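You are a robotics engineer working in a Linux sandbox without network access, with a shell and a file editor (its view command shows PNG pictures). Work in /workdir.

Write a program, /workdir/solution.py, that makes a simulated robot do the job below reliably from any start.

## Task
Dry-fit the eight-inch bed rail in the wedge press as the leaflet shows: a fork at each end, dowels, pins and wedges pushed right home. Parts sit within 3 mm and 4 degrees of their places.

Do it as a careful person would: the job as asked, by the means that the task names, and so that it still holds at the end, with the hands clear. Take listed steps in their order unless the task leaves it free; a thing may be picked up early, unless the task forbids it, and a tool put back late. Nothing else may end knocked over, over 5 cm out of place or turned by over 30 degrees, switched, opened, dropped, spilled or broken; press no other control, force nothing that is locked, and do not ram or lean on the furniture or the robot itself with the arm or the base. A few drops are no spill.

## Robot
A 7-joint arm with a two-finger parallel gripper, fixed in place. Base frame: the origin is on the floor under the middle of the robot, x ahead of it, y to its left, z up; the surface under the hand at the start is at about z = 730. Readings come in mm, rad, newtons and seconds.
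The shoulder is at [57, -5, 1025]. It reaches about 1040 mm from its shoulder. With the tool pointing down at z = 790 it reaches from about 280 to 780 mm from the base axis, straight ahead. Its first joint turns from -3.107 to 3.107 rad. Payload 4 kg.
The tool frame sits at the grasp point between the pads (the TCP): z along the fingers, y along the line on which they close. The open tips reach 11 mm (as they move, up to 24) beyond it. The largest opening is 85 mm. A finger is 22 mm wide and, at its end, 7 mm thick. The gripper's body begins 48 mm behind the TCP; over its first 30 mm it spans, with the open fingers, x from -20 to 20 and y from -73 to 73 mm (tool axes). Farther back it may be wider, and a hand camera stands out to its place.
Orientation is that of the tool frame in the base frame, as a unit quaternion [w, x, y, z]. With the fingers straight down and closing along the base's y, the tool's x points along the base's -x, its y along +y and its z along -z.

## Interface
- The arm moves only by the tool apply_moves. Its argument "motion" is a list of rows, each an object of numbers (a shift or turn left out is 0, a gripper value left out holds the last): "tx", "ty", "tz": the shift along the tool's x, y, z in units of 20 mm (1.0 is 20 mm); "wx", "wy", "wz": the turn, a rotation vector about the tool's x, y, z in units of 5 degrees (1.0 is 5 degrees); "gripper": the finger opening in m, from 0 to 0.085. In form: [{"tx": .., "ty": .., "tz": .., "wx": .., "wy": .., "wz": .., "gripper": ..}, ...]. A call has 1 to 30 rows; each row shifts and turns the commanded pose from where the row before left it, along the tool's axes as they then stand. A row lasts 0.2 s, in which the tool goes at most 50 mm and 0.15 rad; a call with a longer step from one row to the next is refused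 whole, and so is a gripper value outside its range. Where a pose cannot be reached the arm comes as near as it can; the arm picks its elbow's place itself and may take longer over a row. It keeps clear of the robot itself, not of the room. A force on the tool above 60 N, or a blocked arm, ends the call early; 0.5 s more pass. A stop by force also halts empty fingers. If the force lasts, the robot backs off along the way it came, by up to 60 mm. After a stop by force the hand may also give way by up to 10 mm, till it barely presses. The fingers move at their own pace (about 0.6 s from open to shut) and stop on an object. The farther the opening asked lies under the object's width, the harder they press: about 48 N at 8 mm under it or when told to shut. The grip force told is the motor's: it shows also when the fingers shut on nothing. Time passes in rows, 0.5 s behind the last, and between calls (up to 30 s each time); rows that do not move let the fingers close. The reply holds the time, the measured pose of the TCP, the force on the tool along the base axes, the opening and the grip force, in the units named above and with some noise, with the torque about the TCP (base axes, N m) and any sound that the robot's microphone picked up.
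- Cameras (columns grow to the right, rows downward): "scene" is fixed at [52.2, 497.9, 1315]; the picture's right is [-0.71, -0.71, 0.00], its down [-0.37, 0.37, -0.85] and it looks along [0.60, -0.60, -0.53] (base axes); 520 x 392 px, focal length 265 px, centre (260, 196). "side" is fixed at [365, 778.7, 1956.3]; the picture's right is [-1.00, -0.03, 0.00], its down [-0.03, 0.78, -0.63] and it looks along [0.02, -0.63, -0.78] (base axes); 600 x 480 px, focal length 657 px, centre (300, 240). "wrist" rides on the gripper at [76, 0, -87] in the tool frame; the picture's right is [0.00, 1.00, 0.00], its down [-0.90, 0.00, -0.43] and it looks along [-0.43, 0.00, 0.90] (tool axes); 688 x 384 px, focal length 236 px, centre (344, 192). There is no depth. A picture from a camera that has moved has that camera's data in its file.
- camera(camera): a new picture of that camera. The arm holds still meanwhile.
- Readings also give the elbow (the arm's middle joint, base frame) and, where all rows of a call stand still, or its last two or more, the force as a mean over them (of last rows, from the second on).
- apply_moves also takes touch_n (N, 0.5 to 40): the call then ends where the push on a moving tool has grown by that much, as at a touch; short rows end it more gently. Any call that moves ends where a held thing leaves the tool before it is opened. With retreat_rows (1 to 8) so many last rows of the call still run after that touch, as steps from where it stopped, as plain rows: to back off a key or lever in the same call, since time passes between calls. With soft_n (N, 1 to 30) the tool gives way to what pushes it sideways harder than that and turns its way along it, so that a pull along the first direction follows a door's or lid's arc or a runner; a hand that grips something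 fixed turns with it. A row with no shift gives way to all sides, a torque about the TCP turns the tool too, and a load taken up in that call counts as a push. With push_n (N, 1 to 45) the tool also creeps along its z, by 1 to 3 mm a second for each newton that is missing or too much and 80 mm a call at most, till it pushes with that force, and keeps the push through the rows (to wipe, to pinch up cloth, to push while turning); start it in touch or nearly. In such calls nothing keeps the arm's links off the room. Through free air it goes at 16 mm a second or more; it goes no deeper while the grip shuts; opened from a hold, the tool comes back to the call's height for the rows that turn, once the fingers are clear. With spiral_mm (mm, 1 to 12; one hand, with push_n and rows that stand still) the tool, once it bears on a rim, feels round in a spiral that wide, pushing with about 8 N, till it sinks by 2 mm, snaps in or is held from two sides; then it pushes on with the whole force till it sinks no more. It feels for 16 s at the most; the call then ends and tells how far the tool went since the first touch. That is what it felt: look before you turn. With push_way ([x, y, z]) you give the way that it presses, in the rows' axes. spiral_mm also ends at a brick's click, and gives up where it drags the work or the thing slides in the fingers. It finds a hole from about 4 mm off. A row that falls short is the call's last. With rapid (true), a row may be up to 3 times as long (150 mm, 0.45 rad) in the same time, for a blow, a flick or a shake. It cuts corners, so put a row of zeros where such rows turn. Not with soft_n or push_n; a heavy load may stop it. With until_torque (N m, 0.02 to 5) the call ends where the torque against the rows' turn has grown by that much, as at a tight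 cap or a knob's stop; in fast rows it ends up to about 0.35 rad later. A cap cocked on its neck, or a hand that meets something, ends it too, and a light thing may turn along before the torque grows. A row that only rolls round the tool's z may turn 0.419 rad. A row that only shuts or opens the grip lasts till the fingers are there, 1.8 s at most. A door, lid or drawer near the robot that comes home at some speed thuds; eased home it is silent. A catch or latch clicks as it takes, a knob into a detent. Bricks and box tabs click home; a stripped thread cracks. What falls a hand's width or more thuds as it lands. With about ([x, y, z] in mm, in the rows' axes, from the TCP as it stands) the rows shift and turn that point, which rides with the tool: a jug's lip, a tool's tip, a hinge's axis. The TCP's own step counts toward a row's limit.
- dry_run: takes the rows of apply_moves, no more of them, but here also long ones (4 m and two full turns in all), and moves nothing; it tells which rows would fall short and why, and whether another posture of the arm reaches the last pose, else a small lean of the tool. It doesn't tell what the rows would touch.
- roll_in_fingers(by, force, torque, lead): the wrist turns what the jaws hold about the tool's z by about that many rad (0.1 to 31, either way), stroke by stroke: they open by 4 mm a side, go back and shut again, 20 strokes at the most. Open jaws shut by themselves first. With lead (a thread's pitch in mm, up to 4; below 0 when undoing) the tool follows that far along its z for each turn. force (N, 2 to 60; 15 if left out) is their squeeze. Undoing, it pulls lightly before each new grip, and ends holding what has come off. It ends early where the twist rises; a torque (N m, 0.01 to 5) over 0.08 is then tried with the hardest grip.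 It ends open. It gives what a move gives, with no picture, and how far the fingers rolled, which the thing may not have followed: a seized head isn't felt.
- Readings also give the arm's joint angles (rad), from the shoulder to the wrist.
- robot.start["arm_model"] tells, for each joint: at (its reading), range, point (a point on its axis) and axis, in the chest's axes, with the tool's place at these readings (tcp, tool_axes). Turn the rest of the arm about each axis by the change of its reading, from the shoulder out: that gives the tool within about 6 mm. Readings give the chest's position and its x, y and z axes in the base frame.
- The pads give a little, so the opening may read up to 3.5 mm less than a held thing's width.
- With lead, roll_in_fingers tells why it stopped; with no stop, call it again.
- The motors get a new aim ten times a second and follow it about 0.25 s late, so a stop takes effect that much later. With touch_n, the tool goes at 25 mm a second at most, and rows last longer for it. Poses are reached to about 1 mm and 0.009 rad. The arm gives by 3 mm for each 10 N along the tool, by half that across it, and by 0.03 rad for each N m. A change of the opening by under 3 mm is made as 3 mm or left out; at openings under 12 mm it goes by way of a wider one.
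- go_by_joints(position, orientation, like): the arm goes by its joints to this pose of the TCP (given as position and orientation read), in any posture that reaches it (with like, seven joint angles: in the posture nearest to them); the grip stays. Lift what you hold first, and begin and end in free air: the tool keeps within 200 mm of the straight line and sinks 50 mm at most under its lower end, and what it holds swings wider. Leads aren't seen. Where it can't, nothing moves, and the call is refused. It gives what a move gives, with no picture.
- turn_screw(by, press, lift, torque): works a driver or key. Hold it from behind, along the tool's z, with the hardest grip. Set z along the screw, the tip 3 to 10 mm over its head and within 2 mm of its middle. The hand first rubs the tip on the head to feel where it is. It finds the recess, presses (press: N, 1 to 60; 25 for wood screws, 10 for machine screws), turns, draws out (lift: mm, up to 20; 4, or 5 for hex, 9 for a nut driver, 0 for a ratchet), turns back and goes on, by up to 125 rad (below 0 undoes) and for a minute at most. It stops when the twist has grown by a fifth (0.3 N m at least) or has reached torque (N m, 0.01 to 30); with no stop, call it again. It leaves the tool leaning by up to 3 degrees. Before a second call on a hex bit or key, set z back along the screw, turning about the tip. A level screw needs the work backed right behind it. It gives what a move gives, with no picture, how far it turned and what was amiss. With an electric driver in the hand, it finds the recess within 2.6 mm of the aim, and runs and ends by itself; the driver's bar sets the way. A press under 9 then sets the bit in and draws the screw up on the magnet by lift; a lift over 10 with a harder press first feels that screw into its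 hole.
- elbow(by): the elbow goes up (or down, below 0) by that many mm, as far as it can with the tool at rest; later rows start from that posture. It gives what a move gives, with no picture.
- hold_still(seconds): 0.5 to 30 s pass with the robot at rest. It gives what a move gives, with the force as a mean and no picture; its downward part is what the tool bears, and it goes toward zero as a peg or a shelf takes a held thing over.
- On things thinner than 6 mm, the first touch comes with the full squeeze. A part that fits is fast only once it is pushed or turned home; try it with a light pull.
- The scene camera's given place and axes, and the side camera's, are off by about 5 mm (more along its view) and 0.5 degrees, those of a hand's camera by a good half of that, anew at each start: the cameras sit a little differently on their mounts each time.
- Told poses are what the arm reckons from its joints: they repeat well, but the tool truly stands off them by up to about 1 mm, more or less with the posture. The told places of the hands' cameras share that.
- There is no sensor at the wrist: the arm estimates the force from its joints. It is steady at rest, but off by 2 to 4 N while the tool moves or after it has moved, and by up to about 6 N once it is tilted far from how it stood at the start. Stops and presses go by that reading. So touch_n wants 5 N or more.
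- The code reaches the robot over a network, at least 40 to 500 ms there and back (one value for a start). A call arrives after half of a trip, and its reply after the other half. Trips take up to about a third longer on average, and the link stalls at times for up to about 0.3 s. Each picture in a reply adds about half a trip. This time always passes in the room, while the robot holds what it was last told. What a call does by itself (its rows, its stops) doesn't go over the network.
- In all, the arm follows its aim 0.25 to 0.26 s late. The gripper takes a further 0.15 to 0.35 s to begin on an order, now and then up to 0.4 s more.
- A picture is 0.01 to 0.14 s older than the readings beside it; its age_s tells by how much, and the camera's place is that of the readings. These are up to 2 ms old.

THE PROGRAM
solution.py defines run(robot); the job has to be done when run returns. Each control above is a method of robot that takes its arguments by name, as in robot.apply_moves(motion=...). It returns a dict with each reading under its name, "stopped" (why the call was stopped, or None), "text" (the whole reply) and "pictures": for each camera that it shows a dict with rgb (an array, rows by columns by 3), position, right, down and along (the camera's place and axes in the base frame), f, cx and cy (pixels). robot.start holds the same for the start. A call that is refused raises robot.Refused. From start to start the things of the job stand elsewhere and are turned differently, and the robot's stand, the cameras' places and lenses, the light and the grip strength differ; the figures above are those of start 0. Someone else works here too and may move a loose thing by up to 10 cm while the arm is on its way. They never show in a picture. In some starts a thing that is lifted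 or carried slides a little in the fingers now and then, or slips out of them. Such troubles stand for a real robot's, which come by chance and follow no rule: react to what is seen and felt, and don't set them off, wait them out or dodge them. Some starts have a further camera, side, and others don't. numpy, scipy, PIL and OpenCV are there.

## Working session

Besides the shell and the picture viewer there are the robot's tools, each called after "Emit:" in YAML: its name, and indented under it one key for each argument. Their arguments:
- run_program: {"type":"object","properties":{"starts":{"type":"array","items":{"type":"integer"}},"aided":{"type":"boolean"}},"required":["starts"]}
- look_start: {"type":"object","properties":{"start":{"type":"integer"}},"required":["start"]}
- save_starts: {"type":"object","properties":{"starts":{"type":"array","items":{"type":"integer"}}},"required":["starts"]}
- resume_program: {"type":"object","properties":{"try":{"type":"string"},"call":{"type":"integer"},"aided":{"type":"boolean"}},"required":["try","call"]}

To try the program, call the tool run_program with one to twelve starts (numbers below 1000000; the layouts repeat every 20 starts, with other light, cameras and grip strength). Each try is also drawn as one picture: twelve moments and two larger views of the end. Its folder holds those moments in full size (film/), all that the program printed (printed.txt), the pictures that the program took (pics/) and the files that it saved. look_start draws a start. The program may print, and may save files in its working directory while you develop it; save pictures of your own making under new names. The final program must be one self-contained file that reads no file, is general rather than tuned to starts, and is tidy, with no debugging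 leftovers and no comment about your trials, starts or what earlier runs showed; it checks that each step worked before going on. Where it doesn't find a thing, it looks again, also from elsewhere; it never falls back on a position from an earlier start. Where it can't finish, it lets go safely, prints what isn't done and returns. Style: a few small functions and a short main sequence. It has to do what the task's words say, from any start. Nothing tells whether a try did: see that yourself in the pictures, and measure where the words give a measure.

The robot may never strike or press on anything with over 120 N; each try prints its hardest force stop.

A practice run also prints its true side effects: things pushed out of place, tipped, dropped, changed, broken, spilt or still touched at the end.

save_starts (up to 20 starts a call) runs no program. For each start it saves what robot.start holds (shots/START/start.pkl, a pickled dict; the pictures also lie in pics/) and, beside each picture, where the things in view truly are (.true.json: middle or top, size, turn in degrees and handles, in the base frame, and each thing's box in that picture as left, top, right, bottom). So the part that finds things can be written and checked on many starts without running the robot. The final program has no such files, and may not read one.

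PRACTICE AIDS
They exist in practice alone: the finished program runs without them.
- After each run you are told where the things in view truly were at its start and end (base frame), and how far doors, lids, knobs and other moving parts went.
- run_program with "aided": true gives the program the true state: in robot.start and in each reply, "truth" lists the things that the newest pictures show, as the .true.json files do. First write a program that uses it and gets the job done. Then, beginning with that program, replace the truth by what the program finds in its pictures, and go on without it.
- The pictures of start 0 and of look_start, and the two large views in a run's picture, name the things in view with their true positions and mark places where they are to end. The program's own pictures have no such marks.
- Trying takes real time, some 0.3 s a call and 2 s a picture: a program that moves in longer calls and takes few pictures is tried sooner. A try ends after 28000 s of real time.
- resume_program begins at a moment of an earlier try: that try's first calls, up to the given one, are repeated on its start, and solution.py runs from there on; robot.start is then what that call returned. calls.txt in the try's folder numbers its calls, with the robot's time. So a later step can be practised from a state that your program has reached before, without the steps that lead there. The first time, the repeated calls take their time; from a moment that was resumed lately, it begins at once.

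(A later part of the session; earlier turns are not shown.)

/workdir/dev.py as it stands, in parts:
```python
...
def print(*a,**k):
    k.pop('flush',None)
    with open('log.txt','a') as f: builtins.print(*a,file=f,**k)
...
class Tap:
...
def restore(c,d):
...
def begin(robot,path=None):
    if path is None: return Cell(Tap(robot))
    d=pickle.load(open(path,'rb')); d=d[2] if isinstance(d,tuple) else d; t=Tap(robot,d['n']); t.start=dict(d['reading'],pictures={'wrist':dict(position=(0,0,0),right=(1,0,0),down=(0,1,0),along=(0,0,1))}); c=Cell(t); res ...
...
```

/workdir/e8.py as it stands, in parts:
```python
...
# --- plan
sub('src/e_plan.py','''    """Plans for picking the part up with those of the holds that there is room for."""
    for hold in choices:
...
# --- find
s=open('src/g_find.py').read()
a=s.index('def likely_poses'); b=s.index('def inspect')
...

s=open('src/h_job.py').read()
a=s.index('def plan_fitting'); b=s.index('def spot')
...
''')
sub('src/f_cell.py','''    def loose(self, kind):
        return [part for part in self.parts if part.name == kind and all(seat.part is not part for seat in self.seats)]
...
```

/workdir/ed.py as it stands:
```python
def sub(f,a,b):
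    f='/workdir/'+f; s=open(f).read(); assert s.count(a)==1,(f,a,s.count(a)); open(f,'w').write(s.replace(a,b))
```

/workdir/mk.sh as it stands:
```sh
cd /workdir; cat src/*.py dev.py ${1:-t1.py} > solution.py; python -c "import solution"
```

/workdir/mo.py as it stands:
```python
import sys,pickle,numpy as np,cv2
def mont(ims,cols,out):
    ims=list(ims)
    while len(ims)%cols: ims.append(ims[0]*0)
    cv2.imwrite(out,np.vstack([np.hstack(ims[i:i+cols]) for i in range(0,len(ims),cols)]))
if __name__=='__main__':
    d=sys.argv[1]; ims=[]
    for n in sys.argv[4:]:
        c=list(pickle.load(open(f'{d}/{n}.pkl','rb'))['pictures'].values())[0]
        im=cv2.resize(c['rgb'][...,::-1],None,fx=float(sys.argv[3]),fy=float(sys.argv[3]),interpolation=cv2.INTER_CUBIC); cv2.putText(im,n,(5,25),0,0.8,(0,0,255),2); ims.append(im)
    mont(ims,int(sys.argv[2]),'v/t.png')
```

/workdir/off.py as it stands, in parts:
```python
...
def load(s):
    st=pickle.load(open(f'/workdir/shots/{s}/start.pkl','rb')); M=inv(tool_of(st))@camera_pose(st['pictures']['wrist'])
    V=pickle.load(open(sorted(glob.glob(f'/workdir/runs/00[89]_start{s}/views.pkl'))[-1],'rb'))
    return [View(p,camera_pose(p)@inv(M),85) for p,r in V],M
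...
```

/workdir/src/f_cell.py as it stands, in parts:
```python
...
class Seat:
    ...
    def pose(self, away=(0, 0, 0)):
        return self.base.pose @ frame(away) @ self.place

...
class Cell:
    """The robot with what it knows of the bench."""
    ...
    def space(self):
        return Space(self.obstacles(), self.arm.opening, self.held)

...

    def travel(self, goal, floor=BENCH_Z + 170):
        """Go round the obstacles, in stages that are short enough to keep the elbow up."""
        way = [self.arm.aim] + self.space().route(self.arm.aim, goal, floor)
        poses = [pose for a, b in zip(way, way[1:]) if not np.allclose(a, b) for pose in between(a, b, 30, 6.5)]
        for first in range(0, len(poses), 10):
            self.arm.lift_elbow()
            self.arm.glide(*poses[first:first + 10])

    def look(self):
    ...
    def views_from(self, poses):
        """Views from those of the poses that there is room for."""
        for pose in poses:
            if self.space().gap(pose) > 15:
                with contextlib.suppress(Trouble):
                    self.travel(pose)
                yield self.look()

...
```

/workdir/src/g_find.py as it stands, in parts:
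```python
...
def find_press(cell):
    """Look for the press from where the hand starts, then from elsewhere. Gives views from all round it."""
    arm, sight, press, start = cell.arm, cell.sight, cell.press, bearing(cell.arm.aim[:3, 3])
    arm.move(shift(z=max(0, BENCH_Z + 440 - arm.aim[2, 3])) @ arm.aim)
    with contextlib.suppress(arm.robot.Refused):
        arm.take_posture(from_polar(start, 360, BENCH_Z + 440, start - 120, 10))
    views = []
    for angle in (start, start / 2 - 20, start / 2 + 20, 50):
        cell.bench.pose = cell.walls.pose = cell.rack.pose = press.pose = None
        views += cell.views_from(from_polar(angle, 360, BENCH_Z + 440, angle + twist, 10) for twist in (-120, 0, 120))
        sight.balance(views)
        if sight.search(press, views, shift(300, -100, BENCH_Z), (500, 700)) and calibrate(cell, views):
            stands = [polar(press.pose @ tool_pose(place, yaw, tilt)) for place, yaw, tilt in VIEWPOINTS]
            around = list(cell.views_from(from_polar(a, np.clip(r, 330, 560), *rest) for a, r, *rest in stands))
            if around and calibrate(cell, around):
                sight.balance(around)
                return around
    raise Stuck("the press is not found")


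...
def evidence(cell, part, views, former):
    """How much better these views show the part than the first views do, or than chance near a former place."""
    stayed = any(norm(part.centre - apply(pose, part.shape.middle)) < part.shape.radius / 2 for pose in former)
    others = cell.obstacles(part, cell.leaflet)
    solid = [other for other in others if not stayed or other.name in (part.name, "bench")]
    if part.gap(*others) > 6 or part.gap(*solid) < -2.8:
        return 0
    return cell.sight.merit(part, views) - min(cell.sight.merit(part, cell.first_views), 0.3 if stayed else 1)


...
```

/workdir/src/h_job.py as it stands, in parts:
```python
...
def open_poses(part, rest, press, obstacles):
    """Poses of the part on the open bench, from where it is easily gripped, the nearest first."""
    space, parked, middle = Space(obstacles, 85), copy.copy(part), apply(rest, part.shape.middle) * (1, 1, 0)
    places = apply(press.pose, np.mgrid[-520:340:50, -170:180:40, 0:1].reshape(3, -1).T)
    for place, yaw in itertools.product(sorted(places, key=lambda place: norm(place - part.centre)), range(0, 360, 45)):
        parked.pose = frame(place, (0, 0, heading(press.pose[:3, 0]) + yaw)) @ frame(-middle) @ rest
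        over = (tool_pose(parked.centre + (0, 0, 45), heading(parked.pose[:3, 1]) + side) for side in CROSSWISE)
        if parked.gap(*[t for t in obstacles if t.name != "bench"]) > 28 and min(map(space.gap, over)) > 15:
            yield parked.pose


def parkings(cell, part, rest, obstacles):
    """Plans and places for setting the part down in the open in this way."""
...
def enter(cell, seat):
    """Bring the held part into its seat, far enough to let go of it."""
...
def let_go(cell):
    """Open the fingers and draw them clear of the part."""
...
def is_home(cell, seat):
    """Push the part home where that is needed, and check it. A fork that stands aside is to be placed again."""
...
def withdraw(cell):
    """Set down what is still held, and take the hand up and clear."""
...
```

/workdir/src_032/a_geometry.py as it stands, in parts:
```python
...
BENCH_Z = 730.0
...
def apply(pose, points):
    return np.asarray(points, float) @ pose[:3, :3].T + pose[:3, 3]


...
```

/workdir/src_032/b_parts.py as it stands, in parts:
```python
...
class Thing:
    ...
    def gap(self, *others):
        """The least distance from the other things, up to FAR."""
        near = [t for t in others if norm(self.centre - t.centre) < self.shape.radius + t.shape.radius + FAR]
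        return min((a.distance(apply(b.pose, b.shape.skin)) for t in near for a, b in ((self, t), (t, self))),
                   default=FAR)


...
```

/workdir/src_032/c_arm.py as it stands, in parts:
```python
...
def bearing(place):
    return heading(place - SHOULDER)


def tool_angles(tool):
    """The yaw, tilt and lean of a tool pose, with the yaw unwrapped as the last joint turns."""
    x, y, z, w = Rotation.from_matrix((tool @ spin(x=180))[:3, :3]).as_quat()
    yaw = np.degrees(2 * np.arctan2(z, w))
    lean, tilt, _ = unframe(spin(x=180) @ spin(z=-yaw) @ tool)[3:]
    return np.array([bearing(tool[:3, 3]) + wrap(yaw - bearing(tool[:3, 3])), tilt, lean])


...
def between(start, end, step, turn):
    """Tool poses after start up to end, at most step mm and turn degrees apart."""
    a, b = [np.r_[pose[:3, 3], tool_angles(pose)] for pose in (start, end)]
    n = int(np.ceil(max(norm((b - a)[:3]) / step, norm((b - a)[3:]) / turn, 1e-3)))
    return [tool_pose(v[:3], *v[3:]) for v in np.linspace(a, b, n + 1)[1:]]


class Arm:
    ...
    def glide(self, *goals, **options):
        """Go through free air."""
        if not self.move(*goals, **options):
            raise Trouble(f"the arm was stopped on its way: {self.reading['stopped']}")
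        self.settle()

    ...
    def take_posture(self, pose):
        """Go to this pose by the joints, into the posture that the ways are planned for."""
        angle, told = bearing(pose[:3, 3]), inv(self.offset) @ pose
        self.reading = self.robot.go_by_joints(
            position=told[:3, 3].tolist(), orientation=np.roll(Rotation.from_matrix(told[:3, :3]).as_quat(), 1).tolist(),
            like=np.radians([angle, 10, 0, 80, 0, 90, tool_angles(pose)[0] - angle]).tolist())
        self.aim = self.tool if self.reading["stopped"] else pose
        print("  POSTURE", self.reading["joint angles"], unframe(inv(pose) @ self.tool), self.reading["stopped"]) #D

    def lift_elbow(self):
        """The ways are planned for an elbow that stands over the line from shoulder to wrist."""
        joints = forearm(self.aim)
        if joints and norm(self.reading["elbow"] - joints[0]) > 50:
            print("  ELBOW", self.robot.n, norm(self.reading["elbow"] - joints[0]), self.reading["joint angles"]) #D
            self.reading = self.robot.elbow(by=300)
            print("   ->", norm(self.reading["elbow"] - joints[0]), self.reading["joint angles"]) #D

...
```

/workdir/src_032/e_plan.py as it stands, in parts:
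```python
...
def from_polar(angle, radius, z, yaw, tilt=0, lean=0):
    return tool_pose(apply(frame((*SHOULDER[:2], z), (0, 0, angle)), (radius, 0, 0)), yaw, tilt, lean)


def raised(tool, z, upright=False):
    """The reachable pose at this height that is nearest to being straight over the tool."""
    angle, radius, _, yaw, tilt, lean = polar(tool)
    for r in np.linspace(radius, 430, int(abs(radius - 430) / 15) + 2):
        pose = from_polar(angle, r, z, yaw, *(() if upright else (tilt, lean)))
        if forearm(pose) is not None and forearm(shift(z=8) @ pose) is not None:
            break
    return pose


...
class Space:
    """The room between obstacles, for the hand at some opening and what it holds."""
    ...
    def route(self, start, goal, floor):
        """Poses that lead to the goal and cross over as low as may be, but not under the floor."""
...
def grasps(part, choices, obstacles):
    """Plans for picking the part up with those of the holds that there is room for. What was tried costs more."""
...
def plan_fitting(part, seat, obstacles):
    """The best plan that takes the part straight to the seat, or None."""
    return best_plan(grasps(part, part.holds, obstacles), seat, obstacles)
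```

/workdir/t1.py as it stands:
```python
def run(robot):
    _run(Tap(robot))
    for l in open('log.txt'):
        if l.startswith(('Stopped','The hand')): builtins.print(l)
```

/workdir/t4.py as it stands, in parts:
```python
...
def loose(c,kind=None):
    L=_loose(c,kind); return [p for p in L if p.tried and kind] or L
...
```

```bash
cd /workdir && python - <<'E'
from ed import sub
sub('src/g_find.py','''    stayed = any(norm(part.centre - apply(pose, part.shape.middle)) < part.shape.radius / 2 for pose in former)
''','''    stayed = any(norm(part.centre - apply(pose, part.shape.middle)) < part.shape.radius / 2
                 and abs(pose[:3, 2] @ part.pose[:3, 2]) > 0.7 for pose in former)
''')
sub('src/f_cell.py','''    def travel(self, goal, floor=BENCH_Z + 170):
        """Go round the obstacles, in stages that are short enough to keep the elbow up."""
        way = [self.arm.aim] + self.space().route(self.arm.aim, goal, floor)
        poses = [pose for a, b in zip(way, way[1:]) if not np.allclose(a, b) for pose in between(a, b, 30, 6.5)]
        for first in range(0, len(poses), 10):
            self.arm.lift_elbow()
            self.arm.glide(*poses[first:first + 10])
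''','''    def go_round(self, goal, floor):
        """Go round the obstacles, in stages that are short enough to keep the elbow up."""
        way = [self.arm.aim] + self.space().route(self.arm.aim, goal, floor)
        poses = [pose for a, b in zip(way, way[1:]) if not np.allclose(a, b) for pose in between(a, b, 30, 6.5)]
        for first in range(0, len(poses), 8):
            self.arm.lift_elbow()
            self.arm.glide(*poses[first:first + 8])

    def travel(self, goal, floor=BENCH_Z + 170):
        """Go to the goal. An upper arm that has rolled over is first rolled back, high over the bench."""
        if abs(self.arm.reading["joint angles"][2]) > 1.8 and not (self.held and self.held.long):
            self.go_round(lookout(bearing(self.arm.aim[:3, 3])), floor)
            self.arm.take_posture(self.arm.aim)
        self.go_round(goal, floor)
''')
sub('src/e_plan.py','''def raised(tool''','''def lookout(angle, twist=0):
    """A pose that is high over everything on the bench."""
    return from_polar(angle, 360, BENCH_Z + 440, angle + twist, 10)


def raised(tool''')
sub('src/g_find.py','''    with contextlib.suppress(arm.robot.Refused):
        arm.take_posture(from_polar(start, 360, BENCH_Z + 440, start - 120, 10))
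''','''    arm.take_posture(lookout(start, -120))
''')
sub('src/g_find.py','''cell.views_from(from_polar(angle, 360, BENCH_Z + 440, angle + twist, 10) for twist in (-120, 0, 120))''','''cell.views_from(lookout(angle, twist) for twist in (-120, 0, 120))''')
sub('src/c_arm.py','''        self.reading = self.robot.go_by_joints(
            position=told[:3, 3].tolist(), orientation=np.roll(Rotation.from_matrix(told[:3, :3]).as_quat(), 1).tolist(),
            like=np.radians([angle, 10, 0, 80, 0, 90, tool_angles(pose)[0] - angle]).tolist())
        self.aim = self.tool if self.reading["stopped"] else pose
''','''        with contextlib.suppress(self.robot.Refused):
            self.reading = self.robot.go_by_joints(
                position=told[:3, 3].tolist(),
                orientation=np.roll(Rotation.from_matrix(told[:3, :3]).as_quat(), 1).tolist(),
                like=np.radians([angle, 10, 0, 80, 0, 90, tool_angles(pose)[0] - angle]).tolist())
            self.aim = self.tool if self.reading["stopped"] else pose
''')
sub('src/h_job.py','np.mgrid[-520:340:50,','np.mgrid[-470:340:50,')
E
grep -n -E "ELBOW|^   ->|^==|hold|PARK" runs/031_start167/log.txt | tail -32 | cut -c1-130; ls runs/031_start167/look_05* | tr '\n' ' '; ls t*.py; cat t2.py t3.py | head -40
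```

```text
275:  hold pin 18.7 [ 1.98  0.02 -0.05] 36
289:== 13 call 433 t=873.3 cpu=93
290:  hold wedge 3.3 [123.22  -0.05   0.02] 46
296:  ELBOW 445 75.13639289433256 [-0.014, 0.518, -0.447, 2.243, 0.485, 0.478, 1.325]
297:   -> 47.6224385680005 [0.11, 0.49, -0.279, 2.248, 0.309, 0.442, 1.503]
304:  ELBOW 455 53.96732201555735 [0.173, 0.405, -0.445, 1.405, 0.176, 1.374, 0.948]
305:   -> 53.96732201555735 [0.173, 0.405, -0.445, 1.405, 0.176, 1.374, 0.948]
311:== 14 call 465 t=929.9 cpu=97
312:  PARK wedge [-98.85 150.     0.02] [0. 0. 1.]
313:  hold wedge 1.6 [-172.13   -0.01    0.05] 38
314:  ELBOW 466 54.73133283202832 [0.195, 0.412, -0.447, 1.382, 0.175, 1.389, 0.929]
315:   -> 5.820816358318924 [0.485, 0.374, 0.0, 1.395, -0.002, 1.375, 1.084]
317:  ELBOW 470 57.59668488608979 [0.122, 0.234, 0.803, 2.21, -0.234, 0.784, -2.168]
318:   -> 57.227324364070526 [0.122, 0.232, 0.803, 2.21, -0.234, 0.784, -2.168]
323:  ELBOW 479 90.44054594142739 [-0.108, 0.548, 0.611, 2.145, -0.562, 0.604, -1.885]
324:   -> 65.63410075596755 [-0.209, 0.522, 0.466, 2.142, -0.44, 0.565, -2.011]
332:  ELBOW 492 50.346854180425716 [0.37, -0.188, 0.527, 1.96, 0.101, 1.346, 1.998]
333:   -> 50.66730094492577 [0.37, -0.188, 0.527, 1.96, 0.101, 1.346, 1.998]
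338:  ELBOW 499 64.18025672788946 [0.087, -0.209, 0.628, 1.962, 0.129, 1.353, -2.339]
339:   -> 64.18025672788946 [0.087, -0.209, 0.628, 1.962, 0.129, 1.353, -2.339]
340:  ELBOW 503 354.57957527856723 [1.642, -1.019, 1.435, 2.267, 1.056, 1.319, 1.127]
341:   -> 65.33959505925657 [1.99, -0.323, 2.436, 2.262, 0.34, 0.656, 2.068]
344:  hold wedge 2.7 [90.05  0.   -0.  ] 46
346:  ELBOW 514 52.39485479984185 [1.92, -0.213, 2.246, 2.269, 0.241, 0.752, 1.728]
347:   -> 52.78730809341086 [1.92, -0.211, 2.244, 2.269, 0.241, 0.752, 1.728]
352:  ELBOW 523 80.44003664230542 [2.25, -0.478, 2.574, 2.4, 0.663, 0.41, 1.325]
353:   -> 50.52952144393401 [2.386, -0.443, 2.759, 2.395, 0.459, 0.367, 1.546]
360:  ELBOW 534 58.15147912185545 [2.182, -0.436, 2.539, 1.391, 0.248, 1.386, -1.211]
361:   -> 17.29678038911577 [2.398, -0.398, 2.89, 1.384, 0.099, 1.37, -1.079]
367:== 15 call 544 t=1123.1 cpu=111
368:  ELBOW 544 56.16310150940212 [2.182, -0.445, 2.562, 1.36, 0.241, 1.405, -1.187]
369:   -> 6.119434400002089 [2.445, -0.407, 2.991, 1.347, 0.059, 1.389, -1.026]
runs/031_start167/look_0503.pkl runs/031_start167/look_0506.pkl runs/031_start167/look_0508.pkl runs/031_start167/look_0510.pkl runs/031_start167/look_0514.pkl runs/031_start167/look_0517.pkl runs/031_start167/look_0520.pkl runs/031_start167/look_0523.pkl runs/031_start167/look_0527.pkl runs/031_start167/look_0529.pkl t1.py
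t2.py
t3.py
t4.py
t5.py
def run(robot):
    c=begin(robot,'/workdir/runs/022_start34/look_0041.pkl'); a=c.arm; seat=c.seats[0]; c.check_grip()
    for z in (44,41,39,37,35,33,30,27):
        a.move(c.tool_at(seat,(0,0,z)),step=1.5,touch_n=8)
        t=[t for t in a.robot.camera(camera='wrist')['truth'] if 'wide' in t['name']][0]
        print(z,seat.offset(a.tool@c.held.grip),a.force,np.array(a.reading['wrist_torque']),t['centre'],t['yaw'],t['tilt'],t['foot_top_z'],np.array(a.reading['joint angles']))
    c.check_grip()
def truth(c):
    tr=c.arm.robot.last.get('truth'); return tr['things'] if isinstance(tr,dict) else tr
def drop(c,seat,f,plan=None):
    """take the seat's part and open the fingers at the fraction f of its way"""
    arm=c.arm; c.take(plan or c.plan(seat)); part=c.held
    way=[arm.aim]+c.space().route(arm.aim,c.tool_at(seat,seat.lead[0]),BENCH_Z+170)
    ps=[p for a,b in zip(way,way[1:]) for p in between(a,b,30,6.5)]
    k=int(f*len(ps))
    if k: arm.follow(ps[:k])
    arm.set_fingers(part.hold.width+14); arm.reading=arm.robot.hold_still(seconds=2)
    c.release(); print('DROP',arm.robot.n,part.name,round(f,2),unframe(inv(c.press.pose)@part.pose)[:3]); return part
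def run(robot):
    c=begin(robot); c.survey(); mark(c,0); arm=c.arm
    rng=np.random.default_rng(int(abs(c.press.pose[0,3])*100))
    for i in range(16):
        arm.move(arm.aim@shift(z=1.5*(1 if i<8 else -1))); print('scatter',unframe(inv(arm.aim)@arm.tool))
    for i in range(4):
        arm.move(arm.aim); print('still',unframe(inv(arm.aim)@arm.tool))
    for i in range(4):
        arm.move(arm.aim@shift(x=0.7)); print('side',unframe(inv(arm.aim)@arm.tool))
    c.complete(c.seats[0]); mark(c,1); known=[]
    for s in [c.seats[i] for i in (1,2,3,4,5,6,8,9,11,12,13,14)]:
        try:
            plan=c.plan(s)
            if not plan: continue
            part=drop(c,s,rng.random(),plan); place=np.r_[part.centre[:2],BENCH_Z]; part.seat=s
            c.travel(raised(arm.aim,BENCH_Z+360,True)); arm.set_fingers(85); part.pose=None; n0=arm.robot.n; cand={}
            for v in c.views_of(place,bearing(place)+np.array([100,0,-100]),330):
                for t in truth(c):
                    if TN.get(t['name'])==part.name and all(norm(np.array(t['centre'])-p.centre)>8 for p in c.parts if p.pose is not None and p.name==part.name) and all(norm(np.array(t['centre'])-k)>4 for k in known): cand[tuple(t['centre'])]=t
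            for t in cand.values():
                known.append(np.array(t['centre'])); print('LANDED',n0,arm.robot.n,part.name,apply(inv(c.press.pose),t['centre']),'dist',round(norm(known[-1][:2]-place[:2])),t['tilt'],np.array(t['foot_top_z'])-730)
                for v in c.views_of(known[-1],bearing(place)+np.array([60,-60]),150): pass
```

```bash
cd /workdir && cat > t6.py <<'E'
RESUME='/workdir/runs/031_start167/look_0523.pkl'
def run(robot):
    c=begin(robot,RESUME); seat=c.seats[14]; print(c.held and c.held.name,c.arm.reading['joint angles'])
    enter(c,seat); seat.part=c.held; let_go(c); print(is_home(c,seat)); withdraw(c)
E
sed -n 344,358p runs/031_start167/log.txt | cut -c1-140; sh mk.sh t6.py
```

```text
  hold wedge 2.7 [90.05  0.   -0.  ] 46
   sees 514 wedge 0.98 [ 0.32  0.22 -0.   -0.    0.    0.19]
  ELBOW 514 52.39485479984185 [1.92, -0.213, 2.246, 2.269, 0.241, 0.752, 1.728]
   -> 52.78730809341086 [1.92, -0.211, 2.244, 2.269, 0.241, 0.752, 1.728]
   sees 517 wedge 0.77 [-0.29 -0.07 -0.05  0.    0.   -0.23]
  shut 32.0 53.0 [0.2 0.6 2. ]
   true held 523 wedge [0.98 0.14 0.08] tilt 0
   grip 523 wedge 0.1 [-0.   -0.1  -0.03 -0.    0.    0.01] 32.0
  ELBOW 523 80.44003664230542 [2.25, -0.478, 2.574, 2.4, 0.663, 0.41, 1.325]
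   -> 50.52952144393401 [2.386, -0.443, 2.759, 2.395, 0.459, 0.367, 1.546]
   true held 527 wedge [-0.02 -0.64 -0.9 ] tilt 0
   grip 527 wedge 0.2 [ 0.01  0.18  0.05 -0.    0.01  0.03] 32.0
   true held 529 wedge [-0.53 -0.14 -0.44] tilt 0
   grip 529 wedge 0.0 [ 0.01 -0.02  0.03 -0.    0.01  0.01] 32.0
  mouth [-1.13 -0.19 -0.05  0.02  0.13  0.18]
```

Emit:
resume_program:
  try: "runs/031_start167"
  call: 523
  aided: true

```text
start 167: the program ran to its end; ended at 1132 s after 26 calls; force stops 0; side effects: none; picture: runs/034_start167/film.png
truly, at the start (base frame, mm): wide cherry board middle [445.0, 346.0, 805.0], turned 0.0 degrees; narrow cherry board middle [445.0, 274.0, 773.0], turned 0.0 degrees; shouldered batten middle [289.0, -13.0, 741.0], turned -86.0 degrees; walnut fork middle [404.0, -446.0, 782.0], turned -108.0 degrees; steel pin middle [445.0, -294.0, 755.0], turned -90.0 degrees; red wedge middle [378.0, 71.0, 740.0], turned 123.0 degrees; walnut fork middle [474.0, -461.0, 782.0], turned -102.0 degrees; steel pin middle [445.0, -347.0, 755.0], turned -90.0 degrees; red wedge middle [360.0, -153.0, 740.0], turned -82.0 degrees; fluted dowel middle [298.0, -296.0, 756.0], turned -90.0 degrees; fluted dowel middle [298.0, -340.0, 756.0], turned -90.0 degrees; fluted dowel middle [298.0, -384.0, 756.0], turned -90.0 degrees; fluted dowel middle [342.0, -296.0, 756.0], turned -90.0 degrees; fluted dowel middle [342.0, -340.0, 756.0], turned -90.0 degrees; fluted dowel middle [342.0, -384.0, 756.0], turned -90.0 degrees
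truly, at the end (base frame, mm): wide cherry board middle [467.0, -16.0, 815.0], turned -90.0 degrees; narrow cherry board middle [467.0, -16.0, 916.0], turned -90.0 degrees; shouldered batten middle [467.0, -14.0, 976.0], turned -90.0 degrees; walnut fork middle [467.0, -144.0, 913.0], turned -90.0 degrees; steel pin middle [461.0, -188.0, 1003.0], turned -90.0 degrees; red wedge middle [468.0, 153.0, 997.0], turned 90.0 degrees; walnut fork middle [467.0, 113.0, 913.0], turned 90.0 degrees; steel pin middle [461.0, 158.0, 1003.0], turned -90.0 degrees; red wedge middle [466.0, -183.0, 997.0], turned -90.0 degrees; fluted dowel middle [467.0, -136.0, 881.0], turned 61.0 degrees; fluted dowel middle [467.0, -88.0, 881.0], turned -68.0 degrees; fluted dowel middle [467.0, -40.0, 881.0], turned -89.0 degrees; fluted dowel middle [467.0, 104.0, 881.0], turned -61.0 degrees; fluted dowel middle [467.0, 56.0, 881.0], turned -151.0 degrees; fluted dowel middle [467.0, 8.0, 881.0], turned 45.0 degrees; rail leaflet middle [639.0, -445.0, 863.0], turned -90.0 degrees
```

```bash
cd /workdir && cut -c1-200 runs/034_start167/log.txt
```

```text
wedge [2.25, -0.478, 2.574, 2.4, 0.663, 0.41, 1.325]
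  ELBOW 523 80.44003664230542 [2.25, -0.478, 2.574, 2.4, 0.663, 0.41, 1.325]
   -> 53.881439315581915 [2.368, -0.447, 2.735, 2.395, 0.487, 0.37, 1.517]
  POSTURE [0.023, -0.024, 0.389, 1.503, 0.009, 1.491, -0.005] [ 0.42  0.09  0.54  0.05 -0.22 -0.08] None
   true held 532 wedge [-0.59 -0.4  -0.6 ] tilt 0
   grip 532 wedge 0.1 [ 0.01  0.08  0.03 -0.    0.01  0.02] 32.0
   true held 534 wedge [-0.27  0.06  0.04] tilt 0
   grip 534 wedge 0.0 [ 0.01  0.02  0.02 -0.    0.01  0.02] 32.0
  mouth [ 0.4   0.06  0.21 -0.07 -0.12  0.25]
  in wedge [0. 0. 0.] [-17.12   0.28   1.1    0.34   0.13   0.09] [ 2.1 -0.5  1.9] None
  ELBOW 539 62.583802780514176 [-0.133, 0.428, 0.616, 1.389, -0.241, 1.401, -0.826]
   -> 34.38578799472502 [-0.283, 0.401, 0.375, 1.384, -0.141, 1.384, -0.915]
  press 3.8/-1 True [ 3.83 -0.26 -0.52  0.33 -0.   -0.06] [-0.9  0.2  0.2]
  press 1.4/0 True [ 1.43  0.54  0.48  0.16 -0.49  0.42] [ 0.   0.7 -0.8]
  press -0.1/4 True [-0.07 -0.06  0.18 -0.24  0.41  0.1 ] [ 3.7  1.1 -0.4]
  press -0.1/8 True [-0.07  0.14 -0.02  0.24  0.4  -0.14] [ 8.4  -0.61 -0.6 ]
True
```

```bash
cd /workdir && cat > o36.py <<'E'
from sh import *
import time
c=Cell(Tap(R)); restore(c,pickle.load(open('runs/033_start186/state_stuck14.pkl','rb')))
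part=c.loose('wedge')[0]; seat=c.seats[14]; print(apply(inv(c.press.pose),part.centre),part.pose[2,:3])
obstacles, parked = c.obstacles(part), copy.copy(part)
print([(t.name,round(part.gap(t))) for t in obstacles if part.gap(t)<30])
for rest in part.lies:
    t=time.time()
    choices = [hold for hold in part.spare if (rest @ hold.tool)[2, 2] < -0.42]
    picks = list(grasps(part, choices, obstacles)); ok=[plan for plan in picks if Space([part], plan.hold.opening).gap(plan.pose @ plan.hold.tool) > 1]
    L=list(itertools.islice(parkings(c, part, rest, obstacles), 20)); n=0
    for plan,parking in L[:6]:
        parked.pose=parking.pose(); n+=bool(plan_fitting(parked, seat, obstacles) or any(parkings(c, parked, part.lies[0], obstacles)))
    print(rest[2,:3],len(choices),len(picks),len(ok),len(L),n,round(time.time()-t))
E
python o36.py
```

```text
[-144.69  111.13    5.32] [ 0.21 -0.   -0.98]
[('bench', 0), ('press', 16)]
[0. 0. 1.] 360 0 0 0 0 0
[-1.  0.  0.] 144 0 0 0 0 0
[0.11 0.99 0.  ] 124 0 0 0 0 0
[ 0.11 -0.99  0.  ] 124 0 0 0 0 0
[ 0.21  0.   -0.98] 252 63 63 20 0 5
```

```bash
cd /workdir && cp -r src src_035 && sh mk.sh t1.py
```

```text
(no output)
```

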